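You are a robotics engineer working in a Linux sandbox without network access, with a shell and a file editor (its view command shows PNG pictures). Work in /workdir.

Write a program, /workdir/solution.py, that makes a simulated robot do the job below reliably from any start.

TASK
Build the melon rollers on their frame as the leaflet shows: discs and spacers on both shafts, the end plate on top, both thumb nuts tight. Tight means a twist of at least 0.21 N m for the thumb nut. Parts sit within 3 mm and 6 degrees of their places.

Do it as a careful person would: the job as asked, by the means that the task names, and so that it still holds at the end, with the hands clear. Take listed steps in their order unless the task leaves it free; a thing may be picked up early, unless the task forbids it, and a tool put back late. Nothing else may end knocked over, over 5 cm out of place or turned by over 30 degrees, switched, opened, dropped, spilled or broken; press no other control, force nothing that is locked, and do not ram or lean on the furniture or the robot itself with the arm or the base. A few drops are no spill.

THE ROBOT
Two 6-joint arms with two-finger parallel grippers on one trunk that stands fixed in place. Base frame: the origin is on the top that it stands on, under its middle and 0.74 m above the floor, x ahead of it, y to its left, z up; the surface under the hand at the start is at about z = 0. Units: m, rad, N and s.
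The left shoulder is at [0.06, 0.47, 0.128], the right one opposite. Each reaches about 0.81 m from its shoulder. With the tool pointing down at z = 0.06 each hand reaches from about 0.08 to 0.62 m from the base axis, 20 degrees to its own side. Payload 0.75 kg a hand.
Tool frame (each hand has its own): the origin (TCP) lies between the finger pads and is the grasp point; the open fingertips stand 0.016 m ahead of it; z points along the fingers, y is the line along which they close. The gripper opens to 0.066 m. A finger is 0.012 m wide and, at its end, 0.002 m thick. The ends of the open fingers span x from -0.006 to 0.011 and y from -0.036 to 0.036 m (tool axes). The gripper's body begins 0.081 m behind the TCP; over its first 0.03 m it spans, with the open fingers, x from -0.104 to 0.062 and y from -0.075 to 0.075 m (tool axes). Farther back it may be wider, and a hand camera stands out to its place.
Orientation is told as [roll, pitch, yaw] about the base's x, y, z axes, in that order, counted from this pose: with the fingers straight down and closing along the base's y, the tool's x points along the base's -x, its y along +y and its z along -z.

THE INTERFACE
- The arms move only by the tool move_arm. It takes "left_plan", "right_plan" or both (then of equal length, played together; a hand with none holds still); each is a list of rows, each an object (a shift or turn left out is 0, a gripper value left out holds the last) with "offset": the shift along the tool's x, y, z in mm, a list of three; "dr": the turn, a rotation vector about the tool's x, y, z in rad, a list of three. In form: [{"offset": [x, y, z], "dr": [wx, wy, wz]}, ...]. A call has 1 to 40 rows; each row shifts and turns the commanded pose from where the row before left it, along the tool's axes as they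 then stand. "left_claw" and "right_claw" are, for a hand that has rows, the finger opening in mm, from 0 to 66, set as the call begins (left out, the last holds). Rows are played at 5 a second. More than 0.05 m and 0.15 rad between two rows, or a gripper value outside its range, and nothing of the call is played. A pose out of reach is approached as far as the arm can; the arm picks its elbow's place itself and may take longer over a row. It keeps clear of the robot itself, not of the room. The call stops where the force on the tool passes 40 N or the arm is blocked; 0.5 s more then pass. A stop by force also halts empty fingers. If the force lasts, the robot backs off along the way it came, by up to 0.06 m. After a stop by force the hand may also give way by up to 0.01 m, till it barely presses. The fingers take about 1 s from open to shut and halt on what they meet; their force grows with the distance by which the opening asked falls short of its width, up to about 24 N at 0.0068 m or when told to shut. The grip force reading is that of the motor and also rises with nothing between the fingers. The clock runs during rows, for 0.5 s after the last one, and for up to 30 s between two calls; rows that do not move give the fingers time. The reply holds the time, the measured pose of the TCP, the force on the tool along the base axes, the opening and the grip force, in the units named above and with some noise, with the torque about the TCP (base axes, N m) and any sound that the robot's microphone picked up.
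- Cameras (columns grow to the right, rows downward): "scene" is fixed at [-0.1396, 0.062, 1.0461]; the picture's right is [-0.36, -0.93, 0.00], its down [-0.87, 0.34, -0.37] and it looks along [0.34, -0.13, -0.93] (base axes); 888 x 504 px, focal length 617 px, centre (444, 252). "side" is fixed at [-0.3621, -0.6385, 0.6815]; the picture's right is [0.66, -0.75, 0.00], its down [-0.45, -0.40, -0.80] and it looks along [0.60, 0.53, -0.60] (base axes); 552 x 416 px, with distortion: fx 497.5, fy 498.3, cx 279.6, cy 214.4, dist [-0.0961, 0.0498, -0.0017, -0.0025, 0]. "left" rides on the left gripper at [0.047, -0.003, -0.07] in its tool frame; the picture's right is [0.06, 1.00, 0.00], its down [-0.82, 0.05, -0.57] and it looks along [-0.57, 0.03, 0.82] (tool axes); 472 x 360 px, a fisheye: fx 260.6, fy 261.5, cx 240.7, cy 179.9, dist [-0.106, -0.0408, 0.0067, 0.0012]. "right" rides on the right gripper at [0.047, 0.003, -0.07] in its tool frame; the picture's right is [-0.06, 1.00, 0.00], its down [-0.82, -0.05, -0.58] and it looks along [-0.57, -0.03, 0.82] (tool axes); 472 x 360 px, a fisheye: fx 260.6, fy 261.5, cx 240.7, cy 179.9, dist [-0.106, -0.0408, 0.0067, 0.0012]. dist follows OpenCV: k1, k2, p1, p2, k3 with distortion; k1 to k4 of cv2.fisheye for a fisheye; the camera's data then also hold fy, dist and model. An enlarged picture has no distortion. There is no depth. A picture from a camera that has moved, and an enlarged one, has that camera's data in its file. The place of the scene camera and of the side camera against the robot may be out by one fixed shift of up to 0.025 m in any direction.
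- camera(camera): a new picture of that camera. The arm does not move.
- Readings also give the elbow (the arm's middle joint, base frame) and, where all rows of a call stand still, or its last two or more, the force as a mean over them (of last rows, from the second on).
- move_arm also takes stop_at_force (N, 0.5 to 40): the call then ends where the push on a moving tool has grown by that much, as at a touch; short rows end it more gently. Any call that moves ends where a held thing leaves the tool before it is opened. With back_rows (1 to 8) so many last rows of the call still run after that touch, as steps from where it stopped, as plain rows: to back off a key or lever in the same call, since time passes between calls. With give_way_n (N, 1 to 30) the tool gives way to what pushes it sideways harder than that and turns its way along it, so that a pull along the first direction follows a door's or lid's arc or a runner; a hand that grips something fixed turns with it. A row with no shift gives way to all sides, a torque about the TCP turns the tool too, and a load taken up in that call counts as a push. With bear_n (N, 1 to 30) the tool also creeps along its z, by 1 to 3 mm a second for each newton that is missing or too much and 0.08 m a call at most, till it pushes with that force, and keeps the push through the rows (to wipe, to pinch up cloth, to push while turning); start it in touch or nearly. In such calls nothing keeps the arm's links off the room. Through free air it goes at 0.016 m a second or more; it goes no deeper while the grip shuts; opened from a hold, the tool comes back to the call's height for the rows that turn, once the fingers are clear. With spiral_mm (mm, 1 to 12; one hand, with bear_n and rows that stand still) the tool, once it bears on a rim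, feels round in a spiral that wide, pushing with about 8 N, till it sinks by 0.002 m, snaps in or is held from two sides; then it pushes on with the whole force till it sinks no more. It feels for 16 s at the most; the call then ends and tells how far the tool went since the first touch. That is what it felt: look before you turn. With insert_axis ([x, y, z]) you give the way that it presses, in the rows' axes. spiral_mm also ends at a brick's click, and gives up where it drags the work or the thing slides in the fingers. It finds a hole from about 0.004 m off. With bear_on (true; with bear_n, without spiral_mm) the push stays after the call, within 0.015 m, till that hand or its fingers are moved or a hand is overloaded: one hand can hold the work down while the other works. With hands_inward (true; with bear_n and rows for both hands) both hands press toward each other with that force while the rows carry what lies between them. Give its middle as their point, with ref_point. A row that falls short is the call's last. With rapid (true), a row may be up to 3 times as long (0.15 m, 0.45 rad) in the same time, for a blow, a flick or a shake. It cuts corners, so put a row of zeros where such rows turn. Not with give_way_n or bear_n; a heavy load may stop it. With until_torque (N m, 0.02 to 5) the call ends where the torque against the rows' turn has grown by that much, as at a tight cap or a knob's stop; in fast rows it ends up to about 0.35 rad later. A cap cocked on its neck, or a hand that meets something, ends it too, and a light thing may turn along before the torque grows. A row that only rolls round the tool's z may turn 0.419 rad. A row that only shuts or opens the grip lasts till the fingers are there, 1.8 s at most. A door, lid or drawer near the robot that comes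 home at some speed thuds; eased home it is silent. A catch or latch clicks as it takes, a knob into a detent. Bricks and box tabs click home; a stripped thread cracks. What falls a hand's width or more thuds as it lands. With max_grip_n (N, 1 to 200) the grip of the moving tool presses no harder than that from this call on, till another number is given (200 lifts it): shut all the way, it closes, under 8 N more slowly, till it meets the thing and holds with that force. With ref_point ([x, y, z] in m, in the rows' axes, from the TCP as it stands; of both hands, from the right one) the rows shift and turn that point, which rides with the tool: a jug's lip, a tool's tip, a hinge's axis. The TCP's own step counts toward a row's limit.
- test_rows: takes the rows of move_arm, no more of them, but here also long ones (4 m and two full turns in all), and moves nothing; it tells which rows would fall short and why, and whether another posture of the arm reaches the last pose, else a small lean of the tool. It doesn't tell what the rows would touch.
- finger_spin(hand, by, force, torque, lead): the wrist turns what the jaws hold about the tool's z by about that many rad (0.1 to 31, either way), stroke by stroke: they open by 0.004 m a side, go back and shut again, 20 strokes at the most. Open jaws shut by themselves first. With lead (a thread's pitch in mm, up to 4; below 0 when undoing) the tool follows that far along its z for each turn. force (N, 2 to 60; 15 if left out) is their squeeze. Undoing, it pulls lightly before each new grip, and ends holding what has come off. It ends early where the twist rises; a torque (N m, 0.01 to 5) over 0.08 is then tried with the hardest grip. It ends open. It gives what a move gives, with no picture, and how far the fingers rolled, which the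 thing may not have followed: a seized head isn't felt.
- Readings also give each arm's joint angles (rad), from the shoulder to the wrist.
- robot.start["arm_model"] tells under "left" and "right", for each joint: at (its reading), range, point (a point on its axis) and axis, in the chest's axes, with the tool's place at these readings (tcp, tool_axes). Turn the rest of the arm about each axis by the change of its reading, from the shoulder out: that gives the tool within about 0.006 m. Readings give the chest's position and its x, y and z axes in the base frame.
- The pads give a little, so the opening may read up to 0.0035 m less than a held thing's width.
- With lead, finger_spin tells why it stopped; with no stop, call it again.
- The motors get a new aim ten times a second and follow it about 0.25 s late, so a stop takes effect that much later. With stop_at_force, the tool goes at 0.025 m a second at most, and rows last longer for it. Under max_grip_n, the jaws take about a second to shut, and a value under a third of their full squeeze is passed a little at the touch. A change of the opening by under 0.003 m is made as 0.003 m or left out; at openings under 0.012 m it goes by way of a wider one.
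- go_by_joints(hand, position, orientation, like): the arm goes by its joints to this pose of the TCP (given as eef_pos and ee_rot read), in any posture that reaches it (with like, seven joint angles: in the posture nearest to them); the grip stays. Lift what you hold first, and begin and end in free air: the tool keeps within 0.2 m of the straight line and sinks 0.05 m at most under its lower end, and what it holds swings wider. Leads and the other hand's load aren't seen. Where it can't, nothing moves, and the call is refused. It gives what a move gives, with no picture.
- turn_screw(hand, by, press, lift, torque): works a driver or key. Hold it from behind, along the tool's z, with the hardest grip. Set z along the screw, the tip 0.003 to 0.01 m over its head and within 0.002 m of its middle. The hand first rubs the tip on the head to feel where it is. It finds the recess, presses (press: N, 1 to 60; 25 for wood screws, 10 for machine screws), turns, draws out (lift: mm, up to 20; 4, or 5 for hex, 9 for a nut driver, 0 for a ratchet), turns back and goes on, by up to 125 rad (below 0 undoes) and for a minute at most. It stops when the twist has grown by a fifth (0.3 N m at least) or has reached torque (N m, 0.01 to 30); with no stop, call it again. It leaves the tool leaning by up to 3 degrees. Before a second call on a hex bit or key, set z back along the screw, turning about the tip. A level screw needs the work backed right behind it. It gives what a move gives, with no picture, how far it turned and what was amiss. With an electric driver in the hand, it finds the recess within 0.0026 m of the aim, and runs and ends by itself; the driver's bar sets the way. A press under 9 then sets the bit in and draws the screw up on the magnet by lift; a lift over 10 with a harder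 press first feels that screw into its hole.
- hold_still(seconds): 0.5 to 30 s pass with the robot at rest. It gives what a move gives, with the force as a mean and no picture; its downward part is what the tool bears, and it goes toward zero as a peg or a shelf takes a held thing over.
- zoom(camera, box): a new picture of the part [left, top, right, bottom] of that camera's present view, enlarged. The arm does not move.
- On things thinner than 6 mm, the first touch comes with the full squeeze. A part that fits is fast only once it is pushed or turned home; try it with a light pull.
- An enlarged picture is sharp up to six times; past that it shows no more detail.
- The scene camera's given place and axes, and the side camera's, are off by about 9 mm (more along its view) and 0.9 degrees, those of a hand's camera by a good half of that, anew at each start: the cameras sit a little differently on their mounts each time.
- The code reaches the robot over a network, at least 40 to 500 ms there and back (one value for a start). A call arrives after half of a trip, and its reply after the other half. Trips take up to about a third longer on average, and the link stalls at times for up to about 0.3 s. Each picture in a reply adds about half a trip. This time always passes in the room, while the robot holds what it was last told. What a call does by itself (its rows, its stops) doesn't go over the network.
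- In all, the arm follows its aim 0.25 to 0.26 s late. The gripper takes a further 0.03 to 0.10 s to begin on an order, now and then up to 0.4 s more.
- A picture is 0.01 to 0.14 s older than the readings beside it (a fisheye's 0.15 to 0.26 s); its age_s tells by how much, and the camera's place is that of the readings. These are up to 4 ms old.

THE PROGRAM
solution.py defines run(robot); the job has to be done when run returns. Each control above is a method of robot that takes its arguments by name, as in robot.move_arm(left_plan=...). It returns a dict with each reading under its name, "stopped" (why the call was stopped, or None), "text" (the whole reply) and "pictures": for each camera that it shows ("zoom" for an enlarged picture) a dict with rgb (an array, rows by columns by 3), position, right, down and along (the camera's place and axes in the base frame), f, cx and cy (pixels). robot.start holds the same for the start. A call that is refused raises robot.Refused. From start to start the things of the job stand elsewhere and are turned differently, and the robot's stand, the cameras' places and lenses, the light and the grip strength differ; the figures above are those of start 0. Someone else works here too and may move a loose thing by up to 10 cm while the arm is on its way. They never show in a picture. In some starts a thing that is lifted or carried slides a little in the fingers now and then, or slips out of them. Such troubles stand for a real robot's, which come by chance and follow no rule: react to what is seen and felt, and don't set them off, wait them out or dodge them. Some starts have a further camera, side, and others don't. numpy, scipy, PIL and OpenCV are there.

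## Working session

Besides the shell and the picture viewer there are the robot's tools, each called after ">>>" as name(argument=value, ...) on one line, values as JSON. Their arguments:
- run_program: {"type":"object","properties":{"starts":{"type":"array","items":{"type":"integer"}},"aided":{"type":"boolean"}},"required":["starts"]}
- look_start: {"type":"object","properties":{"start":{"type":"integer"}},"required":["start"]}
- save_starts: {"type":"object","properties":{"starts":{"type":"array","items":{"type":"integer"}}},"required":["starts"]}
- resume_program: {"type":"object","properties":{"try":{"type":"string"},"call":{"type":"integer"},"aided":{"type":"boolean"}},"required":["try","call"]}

Start 0 reads:
time: 0.0
left_eef_pos: [0.3171, 0.1579, 0.2271]
left_ee_rot: [0.011, 0.007, -0.003]
left_contact_force: [-0.3, 0.0, -0.3]
left_ft_torque: [0.01, 0.0, 0.02]
left_gripper_width: 0.066
left_grasp_force: 0.1
left_joint angles: [0.881, 0.161, 0.0, 1.37, 0.0, 1.625, 0.878]
left_elbow: [0.128, 0.3869, 0.4152]
right_eef_pos: [0.276, -0.0906, 0.2727]
right_ee_rot: [-0.012, 0.007, 0.0]
right_contact_force: [-0.5, 0.0, -0.4]
right_ft_torque: [-0.02, -0.04, 0.0]
right_gripper_width: 0.066
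right_grasp_force: 0.1
right_joint angles: [1.054, 0.316, 0.0, 0.993, 0.0, 1.847, 1.052]
right_elbow: [0.134, -0.3401, 0.395]
chest position: [-0.0001, 0.0002, 0.128]
chest axes: [[1.0, -0.0004, 0.0], [0.0004, 1.0, 0.0], [0.0, 0.0, 1.0]]
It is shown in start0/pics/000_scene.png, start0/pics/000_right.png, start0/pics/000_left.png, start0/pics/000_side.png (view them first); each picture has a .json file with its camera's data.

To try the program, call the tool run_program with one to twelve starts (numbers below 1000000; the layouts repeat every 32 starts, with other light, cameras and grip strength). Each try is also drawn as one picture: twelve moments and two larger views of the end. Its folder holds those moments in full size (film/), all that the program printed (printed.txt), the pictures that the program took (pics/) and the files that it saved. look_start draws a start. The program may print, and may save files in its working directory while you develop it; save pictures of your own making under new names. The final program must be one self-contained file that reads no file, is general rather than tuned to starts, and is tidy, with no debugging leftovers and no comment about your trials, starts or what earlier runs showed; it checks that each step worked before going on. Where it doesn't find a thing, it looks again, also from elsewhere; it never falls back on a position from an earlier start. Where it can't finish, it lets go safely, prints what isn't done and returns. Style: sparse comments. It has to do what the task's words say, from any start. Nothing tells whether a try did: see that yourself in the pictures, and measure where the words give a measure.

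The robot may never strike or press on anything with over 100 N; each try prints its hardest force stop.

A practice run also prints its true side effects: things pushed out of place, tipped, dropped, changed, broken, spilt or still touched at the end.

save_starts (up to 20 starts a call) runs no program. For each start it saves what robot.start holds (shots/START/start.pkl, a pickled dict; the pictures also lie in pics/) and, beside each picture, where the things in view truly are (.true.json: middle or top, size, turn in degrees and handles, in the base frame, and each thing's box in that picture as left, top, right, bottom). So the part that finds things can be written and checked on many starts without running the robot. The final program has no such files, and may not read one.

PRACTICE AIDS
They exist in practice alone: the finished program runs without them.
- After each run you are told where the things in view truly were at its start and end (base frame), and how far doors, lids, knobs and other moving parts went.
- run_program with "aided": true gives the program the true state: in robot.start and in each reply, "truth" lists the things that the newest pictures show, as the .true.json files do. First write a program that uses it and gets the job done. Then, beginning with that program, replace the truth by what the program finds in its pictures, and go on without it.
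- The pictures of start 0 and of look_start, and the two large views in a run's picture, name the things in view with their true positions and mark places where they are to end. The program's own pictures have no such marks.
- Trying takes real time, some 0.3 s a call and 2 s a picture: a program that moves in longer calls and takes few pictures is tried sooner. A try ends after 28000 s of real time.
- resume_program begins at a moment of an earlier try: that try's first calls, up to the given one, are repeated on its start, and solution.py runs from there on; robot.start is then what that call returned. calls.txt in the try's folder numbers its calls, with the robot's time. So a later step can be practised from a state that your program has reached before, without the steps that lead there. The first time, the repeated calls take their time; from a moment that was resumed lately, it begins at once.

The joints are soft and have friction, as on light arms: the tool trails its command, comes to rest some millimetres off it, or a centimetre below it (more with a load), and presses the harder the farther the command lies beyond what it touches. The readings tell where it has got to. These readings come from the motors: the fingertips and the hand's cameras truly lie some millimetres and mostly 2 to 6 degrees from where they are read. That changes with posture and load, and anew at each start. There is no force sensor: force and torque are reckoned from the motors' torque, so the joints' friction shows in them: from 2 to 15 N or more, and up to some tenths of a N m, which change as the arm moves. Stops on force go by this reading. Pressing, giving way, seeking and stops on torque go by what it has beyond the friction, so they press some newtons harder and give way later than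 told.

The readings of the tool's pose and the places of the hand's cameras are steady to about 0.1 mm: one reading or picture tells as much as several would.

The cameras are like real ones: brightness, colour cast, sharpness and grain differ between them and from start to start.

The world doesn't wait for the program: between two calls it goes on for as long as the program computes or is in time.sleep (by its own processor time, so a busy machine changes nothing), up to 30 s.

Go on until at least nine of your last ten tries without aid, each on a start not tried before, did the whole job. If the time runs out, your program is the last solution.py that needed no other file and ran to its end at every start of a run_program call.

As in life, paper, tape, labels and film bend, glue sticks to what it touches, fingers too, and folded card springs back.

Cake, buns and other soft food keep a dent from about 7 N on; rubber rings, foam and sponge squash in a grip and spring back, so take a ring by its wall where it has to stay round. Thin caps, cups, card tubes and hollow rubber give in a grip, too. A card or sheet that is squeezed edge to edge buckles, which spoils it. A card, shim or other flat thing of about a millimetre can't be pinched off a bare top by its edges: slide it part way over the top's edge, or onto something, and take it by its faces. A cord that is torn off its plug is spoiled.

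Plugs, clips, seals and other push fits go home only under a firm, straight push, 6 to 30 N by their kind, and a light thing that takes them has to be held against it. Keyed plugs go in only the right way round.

```bash
cd /workdir; ls -laR . | head -50; cat start0/pics/*.json; nproc; free -g; python3 -c "import numpy, scipy, cv2, PIL; print(numpy.__version__, scipy.__version__, cv2.__version__, PIL.__version__)"; python3 --version; pip list 2>/dev/null
```

```text
.:
total 16
drwxr-xr-x  4 agent agent 4096 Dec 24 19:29 .
drwxr-xr-x 22 root  root  4096 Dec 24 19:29 ..
drwxr-xr-x  2 agent agent 4096 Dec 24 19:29 pics
drwxr-xr-x  3 agent agent 4096 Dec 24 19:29 start0

./pics:
total 8
drwxr-xr-x 2 agent agent 4096 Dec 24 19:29 .
drwxr-xr-x 4 agent agent 4096 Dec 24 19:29 ..

./start0:
total 12
drwxr-xr-x 3 agent agent 4096 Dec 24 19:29 .
drwxr-xr-x 4 agent agent 4096 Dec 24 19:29 ..
drwxr-xr-x 2 agent agent 4096 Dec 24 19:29 pics

./start0/pics:
total 1440
drwxr-xr-x 2 agent agent   4096 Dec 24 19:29 .
drwxr-xr-x 3 agent agent   4096 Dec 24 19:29 ..
-rw-r--r-- 1 agent agent    272 Jan  1  1970 000_left.json
-rw-r--r-- 1 agent agent 244431 Jan  1  1970 000_left.png
-rw-r--r-- 1 agent agent    277 Jan  1  1970 000_right.json
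-rw-r--r-- 1 agent agent 233648 Jan  1  1970 000_right.png
-rw-r--r-- 1 agent agent    198 Jan  1  1970 000_scene.json
-rw-r--r-- 1 agent agent 661892 Jan  1  1970 000_scene.png
-rw-r--r-- 1 agent agent    275 Jan  1  1970 000_side.json
-rw-r--r-- 1 agent agent 300590 Jan  1  1970 000_side.png
{"position": [0.2711, 0.1551, 0.2973], "right": [-0.0584, 0.9982, 0.0105], "down": [0.821, 0.0421, 0.5693], "along": [0.5679, 0.0419, -0.822], "f": 260.6, "cx": 240.7, "cy": 179.9, "fy": 261.5, "dist": [-0.106, -0.0408, 0.0067, 0.0012], "model": "fisheye", "age_s": 0.235}{"position": [0.2292, -0.0872, 0.3435], "right": [0.0581, 0.9983, -0.0122], "down": [0.8208, -0.0408, 0.5699], "along": [0.5684, -0.0432, -0.8217], "f": 260.6, "cx": 240.7, "cy": 179.9, "fy": 261.5, "dist": [-0.106, -0.0408, 0.0067, 0.0012], "model": "fisheye", "age_s": 0.182}{"position": [-0.1396, 0.062, 1.0461], "right": [-0.3633, -0.9317, 0.0], "down": [-0.8665, 0.3379, -0.3673], "along": [0.3422, -0.1334, -0.9301], "f": 616.8, "cx": 444.0, "cy": 252.0, "age_s": 0.11}{"position": [-0.3621, -0.6385, 0.6815], "right": [0.66, -0.7512, 0.0], "down": [-0.4521, -0.3972, -0.7987], "along": [0.6, 0.5272, -0.6018], "f": 497.5, "cx": 279.6, "cy": 214.4, "fy": 498.3, "dist": [-0.0961, 0.0498, -0.0017, -0.0025, 0], "model": "radial", "age_s": 0.111}2
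               total        used        free      shared  buff/cache   available
Mem:               3           0           3           0           0           3
Swap:              0           0           0
2.3.5 1.16.1 4.12.0 12.3.0
Python 3.13.15
```

View /workdir/start0/pics/000_scene.png

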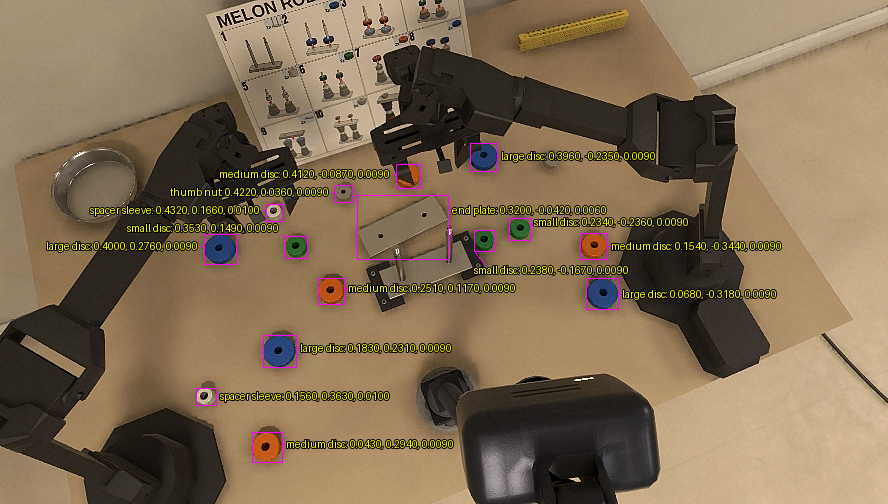

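View /workdir/start0/pics/000_right.png

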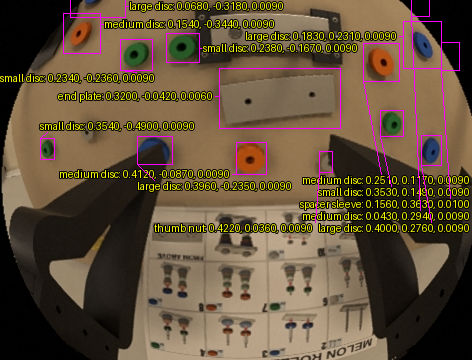

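View /workdir/start0/pics/000_left.png

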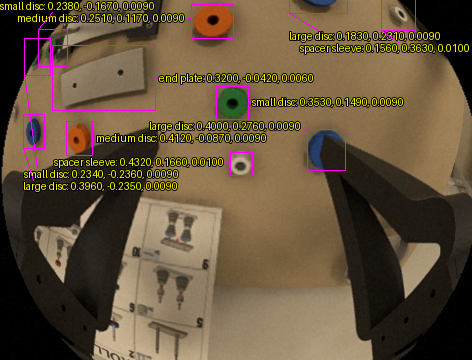

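View /workdir/start0/pics/000_side.png

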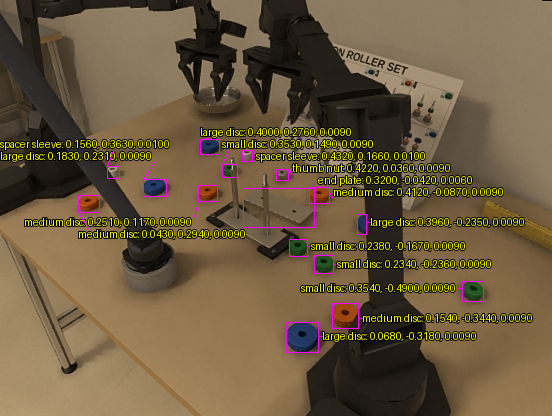

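>>> save_starts(starts=[0,1,2,3,4,5,6,7,8,9,10,11,12,13,14,15])

```text
shots/0: start.pkl, pics/000_scene.true.json, pics/000_right.true.json, pics/000_left.true.json, pics/000_side.true.json
shots/1: start.pkl, pics/000_scene.true.json, pics/000_right.true.json, pics/000_left.true.json, pics/000_side.true.json
shots/2: start.pkl, pics/000_scene.true.json, pics/000_right.true.json, pics/000_left.true.json, pics/000_side.true.json
shots/3: start.pkl, pics/000_scene.true.json, pics/000_right.true.json, pics/000_left.true.json, pics/000_side.true.json
shots/4: start.pkl, pics/000_scene.true.json, pics/000_right.true.json, pics/000_left.true.json, pics/000_side.true.json
shots/5: start.pkl, pics/000_scene.true.json, pics/000_right.true.json, pics/000_left.true.json, pics/000_side.true.json
shots/6: start.pkl, pics/000_scene.true.json, pics/000_right.true.json, pics/000_left.true.json, pics/000_side.true.json
shots/7: start.pkl, pics/000_scene.true.json, pics/000_right.true.json, pics/000_left.true.json, pics/000_side.true.json
shots/8: start.pkl, pics/000_scene.true.json, pics/000_right.true.json, pics/000_left.true.json, pics/000_side.true.json
shots/9: start.pkl, pics/000_scene.true.json, pics/000_right.true.json, pics/000_left.true.json, pics/000_side.true.json
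shots/10: start.pkl, pics/000_scene.true.json, pics/000_right.true.json, pics/000_left.true.json, pics/000_side.true.json
shots/11: start.pkl, pics/000_scene.true.json, pics/000_right.true.json, pics/000_left.true.json, pics/000_side.true.json
shots/12: start.pkl, pics/000_scene.true.json, pics/000_right.true.json, pics/000_left.true.json, pics/000_side.true.json
shots/13: start.pkl, pics/000_scene.true.json, pics/000_right.true.json, pics/000_left.true.json, pics/000_side.true.json
shots/14: start.pkl, pics/000_scene.true.json, pics/000_right.true.json, pics/000_left.true.json, pics/000_side.true.json
shots/15: start.pkl, pics/000_scene.true.json, pics/000_right.true.json, pics/000_left.true.json, pics/000_side.true.json
```

>>> look_start(start=1)

```text
time: 0.0
left_eef_pos: [0.3459, 0.2884, 0.2636]
left_ee_rot: [0.005, 0.008, -0.002]
left_contact_force: [-0.1, 0.5, -0.1]
left_ft_torque: [-0.03, 0.01, 0.03]
left_gripper_width: 0.066
left_grasp_force: 0.0
left_joint angles: [0.565, -0.058, 0.0, 1.52, 0.0, 1.689, 0.564]
left_elbow: [0.096, 0.447, 0.431]
right_eef_pos: [0.3521, -0.0439, 0.2276]
right_ee_rot: [-0.004, 0.002, 0.0]
right_contact_force: [0.6, 0.0, -0.1]
right_ft_torque: [-0.05, 0.03, 0.0]
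right_gripper_width: 0.066
right_grasp_force: 0.1
right_joint angles: [0.97, 0.693, 0.0, 0.513, 0.0, 1.941, 0.969]
right_elbow: [0.1939, -0.2739, 0.3211]
chest position: [0.0001, 0.0, 0.128]
chest axes: [[1.0, -0.0004, 0.0], [0.0004, 1.0, 0.0], [0.0, 0.0, 1.0]]
pictures: runs/002_start1/pics/000_scene.png, runs/002_start1/pics/000_right.png, runs/002_start1/pics/000_left.png, runs/002_start1/pics/000_side.png
```

```bash
cd /workdir; ls -R shots/0 runs; python3 -c "
import json,pickle
for c in ['scene','side','left','right']:
    print(c); d=json.load(open(f'shots/0/pics/000_{c}.true.json'))
    if isinstance(d,list):
        for x in d: print(x)
    else: print(d)
s=pickle.load(open('shots/0/start.pkl','rb'))
for k,v in s.items():
    if k!='pictures': print(k,v)
for k,v in s['pictures'].items(): print(k,{a:(b if a!='rgb' else b.shape) for a,b in v.items()})
"
```

```text
runs:
002_start1

runs/002_start1:
pics

runs/002_start1/pics:
000_left.json
000_left.png
000_right.json
000_right.png
000_scene.json
000_scene.png
000_side.json
000_side.png

shots/0:
pics
start.pkl

shots/0/pics:
000_left.json
000_left.png
000_left.true.json
000_right.json
000_right.png
000_right.true.json
000_scene.json
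000_scene.png
000_scene.true.json
000_side.json
000_side.png
000_side.true.json
scene
{'time_s': 0.0, 'things': [{'name': 'large disc', 'centre': [0.068, -0.318, 0.009], 'size': [0.052, 0.052, 0.017], 'yaw': 75.0, 'tilt': 0, 'foot_top_z': [0.0, 0.017], 'box': [586, 278, 618, 309]}, {'name': 'large disc', 'centre': [0.183, 0.231, 0.009], 'size': [0.052, 0.052, 0.017], 'yaw': -59.0, 'tilt': 0, 'foot_top_z': [0.0, 0.017], 'box': [263, 335, 296, 367]}, {'name': 'medium disc', 'centre': [0.154, -0.344, 0.009], 'size': [0.044, 0.044, 0.017], 'yaw': -88.0, 'tilt': 0, 'foot_top_z': [0.0, 0.017], 'box': [580, 233, 607, 259]}, {'name': 'medium disc', 'centre': [0.251, 0.117, 0.009], 'size': [0.044, 0.044, 0.017], 'yaw': -142.0, 'tilt': 0, 'foot_top_z': [0.0, 0.017], 'box': [318, 278, 344, 304]}, {'name': 'small disc', 'centre': [0.353, 0.149, 0.009], 'size': [0.036, 0.036, 0.017], 'yaw': -31.0, 'tilt': 0, 'foot_top_z': [0.0, 0.017], 'box': [285, 236, 307, 258]}, {'name': 'small disc', 'centre': [0.354, -0.49, 0.009], 'size': [0.036, 0.036, 0.017], 'yaw': 153.0, 'tilt': 0, 'foot_top_z': [0.0, 0.017]}, {'name': 'spacer sleeve', 'centre': [0.432, 0.166, 0.01], 'size': [0.026, 0.026, 0.02], 'yaw': 151.0, 'tilt': 0, 'foot_top_z': [0.0, 0.02], 'box': [266, 204, 283, 221]}, {'name': 'spacer sleeve', 'centre': [0.156, 0.363, 0.01], 'size': [0.026, 0.026, 0.02], 'yaw': -83.0, 'tilt': 0, 'foot_top_z': [0.0, 0.02], 'box': [196, 388, 216, 405]}, {'name': 'small disc', 'centre': [0.238, -0.167, 0.009], 'size': [0.036, 0.036, 0.017], 'yaw': 10.0, 'tilt': 0, 'foot_top_z': [0.0, 0.017], 'box': [474, 230, 494, 251]}, {'name': 'small disc', 'centre': [0.234, -0.236, 0.009], 'size': [0.036, 0.036, 0.017], 'yaw': 53.0, 'tilt': 0, 'foot_top_z': [0.0, 0.017], 'box': [509, 218, 530, 240]}, {'name': 'medium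 disc', 'centre': [0.043, 0.294, 0.009], 'size': [0.044, 0.044, 0.017], 'yaw': -42.0, 'tilt': 0, 'foot_top_z': [0.0, 0.017], 'box': [252, 432, 282, 462]}, {'name': 'medium disc', 'centre': [0.412, -0.087, 0.009], 'size': [0.044, 0.044, 0.017], 'yaw': 121.0, 'tilt': 0, 'foot_top_z': [0.0, 0.017], 'box': [396, 164, 420, 188]}, {'name': 'large disc', 'centre': [0.4, 0.276, 0.009], 'size': [0.052, 0.052, 0.017], 'yaw': -25.0, 'tilt': 0, 'foot_top_z': [0.0, 0.017], 'box': [204, 234, 236, 264]}, {'name': 'large disc', 'centre': [0.396, -0.235, 0.009], 'size': [0.052, 0.052, 0.017], 'yaw': -74.0, 'tilt': 0, 'foot_top_z': [0.0, 0.017], 'box': [470, 143, 497, 171]}, {'name': 'end plate', 'centre': [0.32, -0.042, 0.006], 'size': [0.156, 0.056, 0.012], 'yaw': -84.0, 'tilt': 0, 'foot_top_z': [0.0, 0.012], 'box': [357, 195, 448, 259]}, {'name': 'thumb nut', 'centre': [0.422, 0.036, 0.009], 'size': [0.03, 0.03, 0.017], 'yaw': 8.0, 'tilt': 0, 'foot_top_z': [0.0, 0.017], 'box': [335, 185, 352, 202]}]}
side
{'time_s': 0.0, 'things': [{'name': 'large disc', 'centre': [0.068, -0.318, 0.009], 'size': [0.052, 0.052, 0.017], 'yaw': 75.0, 'tilt': 0, 'foot_top_z': [0.0, 0.017], 'box': [286, 322, 318, 352]}, {'name': 'large disc', 'centre': [0.183, 0.231, 0.009], 'size': [0.052, 0.052, 0.017], 'yaw': -59.0, 'tilt': 0, 'foot_top_z': [0.0, 0.017], 'box': [143, 179, 166, 196]}, {'name': 'medium disc', 'centre': [0.154, -0.344, 0.009], 'size': [0.044, 0.044, 0.017], 'yaw': -88.0, 'tilt': 0, 'foot_top_z': [0.0, 0.017], 'box': [332, 303, 358, 328]}, {'name': 'medium disc', 'centre': [0.251, 0.117, 0.009], 'size': [0.044, 0.044, 0.017], 'yaw': -142.0, 'tilt': 0, 'foot_top_z': [0.0, 0.017], 'box': [198, 185, 217, 201]}, {'name': 'small disc', 'centre': [0.353, 0.149, 0.009], 'size': [0.036, 0.036, 0.017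], 'yaw': -31.0, 'tilt': 0, 'foot_top_z': [0.0, 0.017], 'box': [222, 164, 237, 177]}, {'name': 'small disc', 'centre': [0.354, -0.49, 0.009], 'size': [0.036, 0.036, 0.017], 'yaw': 153.0, 'tilt': 0, 'foot_top_z': [0.0, 0.017], 'box': [462, 281, 483, 301]}, {'name': 'spacer sleeve', 'centre': [0.432, 0.166, 0.01], 'size': [0.026, 0.026, 0.02], 'yaw': 151.0, 'tilt': 0, 'foot_top_z': [0.0, 0.02], 'box': [242, 150, 252, 161]}, {'name': 'spacer sleeve', 'centre': [0.156, 0.363, 0.01], 'size': [0.026, 0.026, 0.02], 'yaw': -83.0, 'tilt': 0, 'foot_top_z': [0.0, 0.02], 'box': [107, 166, 119, 178]}, {'name': 'small disc', 'centre': [0.238, -0.167, 0.009], 'size': [0.036, 0.036, 0.017], 'yaw': 10.0, 'tilt': 0, 'foot_top_z': [0.0, 0.017], 'box': [289, 239, 307, 256]}, {'name': 'small disc', 'centre': [0.234, -0.236, 0.009], 'size': [0.036, 0.036, 0.017], 'yaw': 53.0, 'tilt': 0, 'foot_top_z': [0.0, 0.017], 'box': [314, 255, 333, 273]}, {'name': 'medium disc', 'centre': [0.043, 0.294, 0.009], 'size': [0.044, 0.044, 0.017], 'yaw': -42.0, 'tilt': 0, 'foot_top_z': [0.0, 0.017], 'box': [78, 195, 99, 212]}, {'name': 'medium disc', 'centre': [0.412, -0.087, 0.009], 'size': [0.044, 0.044, 0.017], 'yaw': 121.0, 'tilt': 0, 'foot_top_z': [0.0, 0.017], 'box': [309, 187, 329, 203]}, {'name': 'large disc', 'centre': [0.4, 0.276, 0.009], 'size': [0.052, 0.052, 0.017], 'yaw': -25.0, 'tilt': 0, 'foot_top_z': [0.0, 0.017], 'box': [200, 139, 219, 154]}, {'name': 'large disc', 'centre': [0.396, -0.235, 0.009], 'size': [0.052, 0.052, 0.017], 'yaw': -74.0, 'tilt': 0, 'foot_top_z': [0.0, 0.017], 'box': [357, 214, 366, 234]}, {'name': 'end plate', 'centre': [0.32, -0.042, 0.006], 'size': [0.156, 0.056, 0.012], 'yaw': -84.0, 'tilt': 0, 'foot_top_z': [0.0, 0.012], 'box': [243, 188, 314, 227]}, {'name': 'thumb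 nut', 'centre': [0.422, 0.036, 0.009], 'size': [0.03, 0.03, 0.017], 'yaw': 8.0, 'tilt': 0, 'foot_top_z': [0.0, 0.017], 'box': [276, 169, 288, 180]}]}
left
{'time_s': 0.0, 'things': [{'name': 'large disc', 'centre': [0.068, -0.318, 0.009], 'size': [0.052, 0.052, 0.017], 'yaw': 75.0, 'tilt': 0, 'foot_top_z': [0.0, 0.017]}, {'name': 'large disc', 'centre': [0.183, 0.231, 0.009], 'size': [0.052, 0.052, 0.017], 'yaw': -59.0, 'tilt': 0, 'foot_top_z': [0.0, 0.017], 'box': [289, -30, 347, 13]}, {'name': 'medium disc', 'centre': [0.154, -0.344, 0.009], 'size': [0.044, 0.044, 0.017], 'yaw': -88.0, 'tilt': 0, 'foot_top_z': [0.0, 0.017]}, {'name': 'medium disc', 'centre': [0.251, 0.117, 0.009], 'size': [0.044, 0.044, 0.017], 'yaw': -142.0, 'tilt': 0, 'foot_top_z': [0.0, 0.017], 'box': [191, 4, 233, 38]}, {'name': 'small disc', 'centre': [0.353, 0.149, 0.009], 'size': [0.036, 0.036, 0.017], 'yaw': -31.0, 'tilt': 0, 'foot_top_z': [0.0, 0.017], 'box': [216, 86, 248, 119]}, {'name': 'small disc', 'centre': [0.354, -0.49, 0.009], 'size': [0.036, 0.036, 0.017], 'yaw': 153.0, 'tilt': 0, 'foot_top_z': [0.0, 0.017]}, {'name': 'spacer sleeve', 'centre': [0.432, 0.166, 0.01], 'size': [0.026, 0.026, 0.02], 'yaw': 151.0, 'tilt': 0, 'foot_top_z': [0.0, 0.02], 'box': [230, 152, 252, 175]}, {'name': 'spacer sleeve', 'centre': [0.156, 0.363, 0.01], 'size': [0.026, 0.026, 0.02], 'yaw': -83.0, 'tilt': 0, 'foot_top_z': [0.0, 0.02], 'box': [381, -2, 415, 30]}, {'name': 'small disc', 'centre': [0.238, -0.167, 0.009], 'size': [0.036, 0.036, 0.017], 'yaw': 10.0, 'tilt': 0, 'foot_top_z': [0.0, 0.017], 'box': [38, 29, 67, 66]}, {'name': 'small disc', 'centre': [0.234, -0.236, 0.009], 'size': [0.036, 0.036, 0.017], 'yaw': 53.0, 'tilt': 0, 'foot_top_z': [0.0, 0.017], 'box': [24, 38, 50, 75]}, {'name': 'medium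 disc', 'centre': [0.043, 0.294, 0.009], 'size': [0.044, 0.044, 0.017], 'yaw': -42.0, 'tilt': 0, 'foot_top_z': [0.0, 0.017]}, {'name': 'medium disc', 'centre': [0.412, -0.087, 0.009], 'size': [0.044, 0.044, 0.017], 'yaw': 121.0, 'tilt': 0, 'foot_top_z': [0.0, 0.017], 'box': [66, 121, 92, 155]}, {'name': 'large disc', 'centre': [0.4, 0.276, 0.009], 'size': [0.052, 0.052, 0.017], 'yaw': -25.0, 'tilt': 0, 'foot_top_z': [0.0, 0.017], 'box': [307, 129, 345, 170]}, {'name': 'large disc', 'centre': [0.396, -0.235, 0.009], 'size': [0.052, 0.052, 0.017], 'yaw': -74.0, 'tilt': 0, 'foot_top_z': [0.0, 0.017], 'box': [23, 114, 44, 148]}, {'name': 'end plate', 'centre': [0.32, -0.042, 0.006], 'size': [0.156, 0.056, 0.012], 'yaw': -84.0, 'tilt': 0, 'foot_top_z': [0.0, 0.012], 'box': [52, 45, 155, 110]}, {'name': 'thumb nut', 'centre': [0.422, 0.036, 0.009], 'size': [0.03, 0.03, 0.017], 'yaw': 8.0, 'tilt': 0, 'foot_top_z': [0.0, 0.017]}]}
right
{'time_s': 0.0, 'things': [{'name': 'large disc', 'centre': [0.068, -0.318, 0.009], 'size': [0.052, 0.052, 0.017], 'yaw': 75.0, 'tilt': 0, 'foot_top_z': [0.0, 0.017], 'box': [70, -30, 125, 17]}, {'name': 'large disc', 'centre': [0.183, 0.231, 0.009], 'size': [0.052, 0.052, 0.017], 'yaw': -59.0, 'tilt': 0, 'foot_top_z': [0.0, 0.017], 'box': [403, 21, 441, 68]}, {'name': 'medium disc', 'centre': [0.154, -0.344, 0.009], 'size': [0.044, 0.044, 0.017], 'yaw': -88.0, 'tilt': 0, 'foot_top_z': [0.0, 0.017], 'box': [63, 13, 100, 53]}, {'name': 'medium disc', 'centre': [0.251, 0.117, 0.009], 'size': [0.044, 0.044, 0.017], 'yaw': -142.0, 'tilt': 0, 'foot_top_z': [0.0, 0.017], 'box': [363, 43, 399, 81]}, {'name': 'small disc', 'centre': [0.353, 0.149, 0.009], 'size': [0.036, 0.036, 0.017], 'yaw': -31.0, 'tilt': 0, 'foot_top_z': [0.0, 0.017], 'box': [380, 110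, 403, 136]}, {'name': 'small disc', 'centre': [0.354, -0.49, 0.009], 'size': [0.036, 0.036, 0.017], 'yaw': 153.0, 'tilt': 0, 'foot_top_z': [0.0, 0.017], 'box': [40, 138, 54, 159]}, {'name': 'spacer sleeve', 'centre': [0.432, 0.166, 0.01], 'size': [0.026, 0.026, 0.02], 'yaw': 151.0, 'tilt': 0, 'foot_top_z': [0.0, 0.02]}, {'name': 'spacer sleeve', 'centre': [0.156, 0.363, 0.01], 'size': [0.026, 0.026, 0.02], 'yaw': -83.0, 'tilt': 0, 'foot_top_z': [0.0, 0.02], 'box': [441, 42, 459, 70]}, {'name': 'small disc', 'centre': [0.238, -0.167, 0.009], 'size': [0.036, 0.036, 0.017], 'yaw': 10.0, 'tilt': 0, 'foot_top_z': [0.0, 0.017], 'box': [166, 33, 199, 62]}, {'name': 'small disc', 'centre': [0.234, -0.236, 0.009], 'size': [0.036, 0.036, 0.017], 'yaw': 53.0, 'tilt': 0, 'foot_top_z': [0.0, 0.017], 'box': [120, 39, 152, 70]}, {'name': 'medium disc', 'centre': [0.043, 0.294, 0.009], 'size': [0.044, 0.044, 0.017], 'yaw': -42.0, 'tilt': 0, 'foot_top_z': [0.0, 0.017], 'box': [411, -3, 429, 16]}, {'name': 'medium disc', 'centre': [0.412, -0.087, 0.009], 'size': [0.044, 0.044, 0.017], 'yaw': 121.0, 'tilt': 0, 'foot_top_z': [0.0, 0.017], 'box': [236, 142, 266, 174]}, {'name': 'large disc', 'centre': [0.4, 0.276, 0.009], 'size': [0.052, 0.052, 0.017], 'yaw': -25.0, 'tilt': 0, 'foot_top_z': [0.0, 0.017], 'box': [421, 135, 441, 165]}, {'name': 'large disc', 'centre': [0.396, -0.235, 0.009], 'size': [0.052, 0.052, 0.017], 'yaw': -74.0, 'tilt': 0, 'foot_top_z': [0.0, 0.017], 'box': [137, 136, 172, 164]}, {'name': 'end plate', 'centre': [0.32, -0.042, 0.006], 'size': [0.156, 0.056, 0.012], 'yaw': -84.0, 'tilt': 0, 'foot_top_z': [0.0, 0.012], 'box': [219, 68, 340, 128]}, {'name': 'thumb nut', 'centre': [0.422, 0.036, 0.009], 'size': [0.03, 0.03, 0.017], 'yaw': 8.0, 'tilt': 0, 'foot_top_z': [0.0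, 0.017], 'box': [319, 151, 332, 172]}]}
stopped None
text time: 0.0
left_eef_pos: [0.3171, 0.1579, 0.2271]
left_ee_rot: [0.011, 0.007, -0.003]
left_contact_force: [-0.3, 0.0, -0.3]
left_ft_torque: [0.01, 0.0, 0.02]
left_gripper_width: 0.066
left_grasp_force: 0.1
left_joint angles: [0.881, 0.161, 0.0, 1.37, 0.0, 1.625, 0.878]
left_elbow: [0.128, 0.3869, 0.4152]
right_eef_pos: [0.276, -0.0906, 0.2727]
right_ee_rot: [-0.012, 0.007, 0.0]
right_contact_force: [-0.5, 0.0, -0.4]
right_ft_torque: [-0.02, -0.04, 0.0]
right_gripper_width: 0.066
right_grasp_force: 0.1
right_joint angles: [1.054, 0.316, 0.0, 0.993, 0.0, 1.847, 1.052]
right_elbow: [0.134, -0.3401, 0.395]
chest position: [-0.0001, 0.0002, 0.128]
chest axes: [[1.0, -0.0004, 0.0], [0.0004, 1.0, 0.0], [0.0, 0.0, 1.0]]
time 0.0
left_eef_pos [0.3171, 0.1579, 0.2271]
left_ee_rot [0.011, 0.007, -0.003]
left_contact_force [-0.3, 0.0, -0.3]
left_ft_torque [0.01, 0.0, 0.02]
left_gripper_width 0.066
left_grasp_force 0.1
left_joint angles [0.881, 0.161, 0.0, 1.37, 0.0, 1.625, 0.878]
left_elbow [0.128, 0.3869, 0.4152]
right_eef_pos [0.276, -0.0906, 0.2727]
right_ee_rot [-0.012, 0.007, 0.0]
right_contact_force [-0.5, 0.0, -0.4]
right_ft_torque [-0.02, -0.04, 0.0]
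right_gripper_width 0.066
right_grasp_force 0.1
right_joint angles [1.054, 0.316, 0.0, 0.993, 0.0, 1.847, 1.052]
right_elbow [0.134, -0.3401, 0.395]
chest position [-0.0001, 0.0002, 0.128]
chest axes [[1.0, -0.0004, 0.0], [0.0004, 1.0, 0.0], [0.0, 0.0, 1.0]]
arm_model {'left': {'at': [0.88174, 0.16092, 0.0, 1.36939, 0.0, 1.62438, 0.8786], 'range': [[-3.05433, 3.05433], [-1.81514, 1.22173], [0.0, 0.0], [0.03491, 3.10669], [-3.05433, 3.05433], [-1.8326, 2.19911], [-3.05433, 3.05433]], 'point': [[0.06, 0.47, -0.048], [0.06, 0.47, 0.0], [0.06, 0.47, 0.0], [0.1279, 0.3875, 0.2866], [0.255, 0.2333, 0.2947], [0.3185, 0.1562, 0.2988], [0.3177, 0.1572, 0.194]], 'axis': [[0.0, 0.0, -1.0], [0.7719, 0.6358, 0.0], [0.0, 0.0, 0.0], [0.7719, 0.6358, 0.0], [-0.6353, 0.7712, -0.0405], [0.7718, 0.6358, 0.0001], [0.0082, -0.0101, 0.9999]], 'slides': [False, False, False, False, False, False, False], 'tcp': [0.317, 0.1582, 0.099], 'tool_axes': [[-1.0, 0.0023, 0.0075], [0.0024, 0.9999, 0.0101], [-0.0074, 0.0101, -0.9999]]}, 'right': {'at': [1.05348, 0.3159, 0.0, 0.99292, 0.00087, 1.84673, 1.05226], 'range': [[-3.05433, 3.05433], [-1.81514, 1.22173], [0.0, 0.0], [0.03491, 3.10669], [-3.05433, 3.05433], [-1.8326, 2.19911], [-3.05433, 3.05433]], 'point': [[0.06, -0.47, -0.048], [0.06, -0.47, 0.0], [0.06, -0.47, 0.0], [0.1341, -0.3398, 0.2667], [0.2296, -0.1719, 0.3185], [0.2774, -0.088, 0.3444], [0.2766, -0.0892, 0.2397]], 'axis': [[0.0, 0.0, 1.0], [-0.8692, 0.4945, 0.0], [0.0, 0.0, 0.0], [-0.8692, 0.4945, 0.0], [0.4776, 0.8395, 0.2591], [-0.8693, 0.4943, 0.0008], [-0.0075, -0.0116, -0.9999]], 'slides': [False, False, False, False, False, False, False], 'tcp': [0.2759, -0.0903, 0.1447], 'tool_axes': [[-1.0, -0.0007, 0.0067], [-0.0007, 0.9999, -0.0116], [-0.0067, -0.0116, -0.9999]]}}
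scene {'position': array([-0.1396,  0.062 ,  1.0461]), 'right': array([-0.3633, -0.9317,  0.    ]), 'down': array([-0.8665,  0.3379, -0.3673]), 'along': array([ 0.3422, -0.1334, -0.9301]), 'f': 616.8, 'cx': 444.0, 'cy': 252.0, 'age_s': 0.11, 'rgb': (504, 888, 3)}
right {'position': array([ 0.2292, -0.0872,  0.3435]), 'right': array([ 0.0581,  0.9983, -0.0122]), 'down': array([ 0.8208, -0.0408,  0.5699]), 'along': array([ 0.5684, -0.0432, -0.8217]), 'f': 260.6, 'cx': 240.7, 'cy': 179.9, 'fy': 261.5, 'dist': array([-0.106 , -0.0408,  0.0067,  0.0012]), 'model': 'fisheye', 'age_s': 0.182, 'rgb': (360, 472, 3)}
left {'position': array([0.2711, 0.1551, 0.2973]), 'right': array([-0.0584,  0.9982,  0.0105]), 'down': array([0.821 , 0.0421, 0.5693]), 'along': array([ 0.5679,  0.0419, -0.822 ]), 'f': 260.6, 'cx': 240.7, 'cy': 179.9, 'fy': 261.5, 'dist': array([-0.106 , -0.0408,  0.0067,  0.0012]), 'model': 'fisheye', 'age_s': 0.235, 'rgb': (360, 472, 3)}
side {'position': array([-0.3621, -0.6385,  0.6815]), 'right': array([ 0.66  , -0.7512,  0.    ]), 'down': array([-0.4521, -0.3972, -0.7987]), 'along': array([ 0.6   ,  0.5272, -0.6018]), 'f': 497.5, 'cx': 279.6, 'cy': 214.4, 'fy': 498.3, 'dist': array([-0.0961,  0.0498, -0.0017, -0.0025,  0.    ]), 'model': 'radial', 'age_s': 0.111, 'rgb': (416, 552, 3)}
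```

View /workdir/runs/002_start1/pics/000_scene.png

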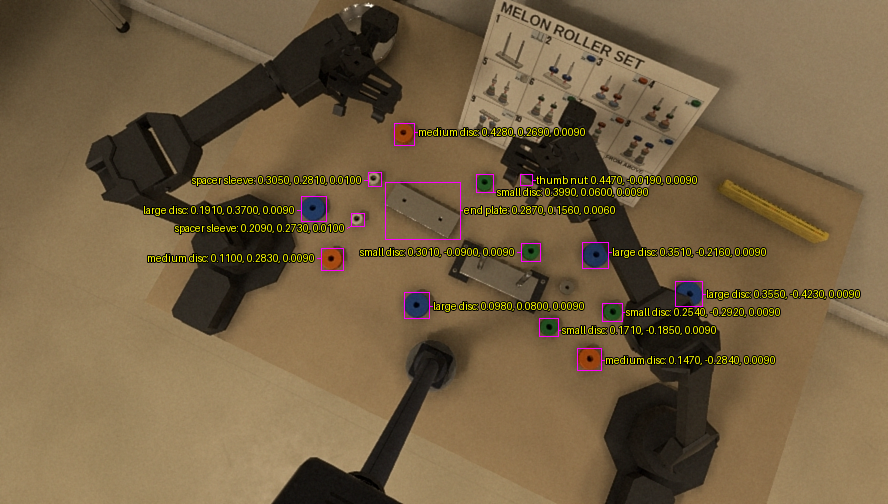

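>>> save_starts(starts=[16,17,18,19,20,21,22,23,24,25,26,27,28,29,30,31])

```text
shots/16: start.pkl, pics/000_scene.true.json, pics/000_right.true.json, pics/000_left.true.json, pics/000_side.true.json
shots/17: start.pkl, pics/000_scene.true.json, pics/000_right.true.json, pics/000_left.true.json, pics/000_side.true.json
shots/18: start.pkl, pics/000_scene.true.json, pics/000_right.true.json, pics/000_left.true.json, pics/000_side.true.json
shots/19: start.pkl, pics/000_scene.true.json, pics/000_right.true.json, pics/000_left.true.json, pics/000_side.true.json
shots/20: start.pkl, pics/000_scene.true.json, pics/000_right.true.json, pics/000_left.true.json, pics/000_side.true.json
shots/21: start.pkl, pics/000_scene.true.json, pics/000_right.true.json, pics/000_left.true.json, pics/000_side.true.json
shots/22: start.pkl, pics/000_scene.true.json, pics/000_right.true.json, pics/000_left.true.json, pics/000_side.true.json
shots/23: start.pkl, pics/000_scene.true.json, pics/000_right.true.json, pics/000_left.true.json, pics/000_side.true.json
shots/24: start.pkl, pics/000_scene.true.json, pics/000_right.true.json, pics/000_left.true.json, pics/000_side.true.json
shots/25: start.pkl, pics/000_scene.true.json, pics/000_right.true.json, pics/000_left.true.json, pics/000_side.true.json
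shots/26: start.pkl, pics/000_scene.true.json, pics/000_right.true.json, pics/000_left.true.json, pics/000_side.true.json
shots/27: start.pkl, pics/000_scene.true.json, pics/000_right.true.json, pics/000_left.true.json, pics/000_side.true.json
shots/28: start.pkl, pics/000_scene.true.json, pics/000_right.true.json, pics/000_left.true.json, pics/000_side.true.json
shots/29: start.pkl, pics/000_scene.true.json, pics/000_right.true.json, pics/000_left.true.json, pics/000_side.true.json
shots/30: start.pkl, pics/000_scene.true.json, pics/000_right.true.json, pics/000_left.true.json, pics/000_side.true.json
shots/31: start.pkl, pics/000_scene.true.json, pics/000_right.true.json, pics/000_left.true.json, pics/000_side.true.json
```

```bash
cd /workdir; mkdir -p tmp; python3 -c "
import pickle, numpy as np, cv2
ims=[]
for i in range(16):
    s=pickle.load(open(f'shots/{i}/start.pkl','rb'))
    im=s['pictures']['scene']['rgb'].copy()
    print(i, {k:v['rgb'].shape for k,v in s['pictures'].items()}, s['pictures']['scene']['position'], s['pictures']['scene']['f'],s['pictures']['left']['f'], s['left_eef_pos'], s['right_eef_pos'])
    im=cv2.resize(im,(888,504))
    cv2.putText(im,str(i),(10,30),0,1,(255,255,0),2)
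    ims.append(im)
for k in range(4):
    m=np.vstack([np.hstack(ims[4*k:4*k+2]),np.hstack(ims[4*k+2:4*k+4])])
    cv2.imwrite(f'tmp/m{k}.png',m[...,::-1])
"
```

```text
0 {'scene': (504, 888, 3), 'right': (360, 472, 3), 'left': (360, 472, 3), 'side': (416, 552, 3)} [-0.1396  0.062   1.0461] 616.8 260.6 [0.3171, 0.1579, 0.2271] [0.276, -0.0906, 0.2727]
1 {'scene': (504, 888, 3), 'right': (360, 472, 3), 'left': (360, 472, 3), 'side': (416, 552, 3)} [ 0.0327 -0.017   1.0695] 517.7 260.6 [0.3459, 0.2884, 0.2636] [0.3521, -0.0439, 0.2276]
2 {'scene': (504, 888, 3), 'right': (360, 472, 3), 'left': (360, 472, 3), 'side': (416, 552, 3)} [-0.0303  0.0215  1.1008] 612.0 260.6 [0.2826, 0.3088, 0.3001] [0.396, -0.4705, 0.2045]
3 {'scene': (504, 888, 3), 'right': (360, 472, 3), 'left': (360, 472, 3), 'side': (416, 552, 3)} [-0.0685  0.0367  1.087 ] 442.4 260.6 [0.3318, 0.1245, 0.2268] [0.321, -0.1492, 0.2269]
4 {'scene': (504, 888, 3), 'right': (360, 472, 3), 'left': (360, 472, 3), 'side': (416, 552, 3)} [-0.0996  0.246   1.0375] 400.3 260.6 [0.3554, 0.3755, 0.2566] [0.3501, -0.0552, 0.2249]
5 {'scene': (504, 888, 3), 'right': (360, 472, 3), 'left': (360, 472, 3), 'side': (416, 552, 3)} [ 1.0000e-03 -1.7180e-01  1.0858e+00] 471.1 260.6 [0.3462, 0.2353, 0.228] [0.3525, -0.0357, 0.2254]
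6 {'scene': (504, 888, 3), 'right': (360, 472, 3), 'left': (360, 472, 3), 'side': (416, 552, 3)} [-0.1365  0.0979  1.0141] 636.0 260.6 [0.3178, 0.1573, 0.264] [0.3218, -0.1491, 0.2268]
7 {'scene': (504, 888, 3), 'right': (360, 472, 3), 'left': (360, 472, 3), 'side': (416, 552, 3)} [-0.2161 -0.2719  1.3812] 692.4 260.6 [0.3352, 0.1147, 0.2269] [0.296, -0.1945, 0.2843]
8 {'scene': (504, 888, 3), 'right': (360, 472, 3), 'left': (360, 472, 3), 'side': (416, 552, 3)} [0.3229 0.1269 1.0082] 532.2 260.6 [0.2989, 0.2926, 0.3267] [0.2898, -0.0104, 0.2253]
9 {'scene': (504, 888, 3), 'right': (360, 472, 3), 'left': (360, 472, 3), 'side': (416, 552, 3)} [-0.0134 -0.1016  1.1124] 565.3 260.6 [0.3055, 0.2858, 0.2942] [0.2892, -0.0187, 0.2247]
10 {'scene': (504, 888, 3), 'right': (360, 472, 3), 'left': (360, 472, 3), 'side': (416, 552, 3)} [-0.1335  0.2731  1.1131] 468.7 260.6 [0.3183, 0.3609, 0.3322] [0.3958, -0.47, 0.2048]
11 {'scene': (504, 888, 3), 'right': (360, 472, 3), 'left': (360, 472, 3), 'side': (416, 552, 3)} [-0.0656 -0.2762  1.3929] 692.4 260.6 [0.3385, 0.2468, 0.2768] [0.276, -0.0883, 0.2744]
12 {'scene': (504, 888, 3), 'right': (360, 472, 3), 'left': (360, 472, 3), 'side': (416, 552, 3)} [-0.0963 -0.0245  1.0744] 510.0 260.6 [0.3663, 0.2018, 0.227] [0.3425, -0.0896, 0.2261]
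13 {'scene': (504, 888, 3), 'right': (360, 472, 3), 'left': (360, 472, 3), 'side': (416, 552, 3)} [-0.102  -0.1173  1.0733] 692.4 260.6 [0.3975, 0.4708, 0.2969] [0.346, -0.417, 0.302]
14 {'scene': (504, 888, 3), 'right': (360, 472, 3), 'left': (360, 472, 3), 'side': (416, 552, 3)} [-0.0645  0.1827  1.0347] 577.2 260.6 [0.3645, 0.2058, 0.2275] [0.3444, -0.082, 0.226]
15 {'scene': (504, 888, 3), 'right': (360, 472, 3), 'left': (360, 472, 3), 'side': (416, 552, 3)} [0.3199 0.078  1.0979] 524.5 260.6 [0.3353, 0.2512, 0.2698] [0.281, -0.072, 0.2817]
```

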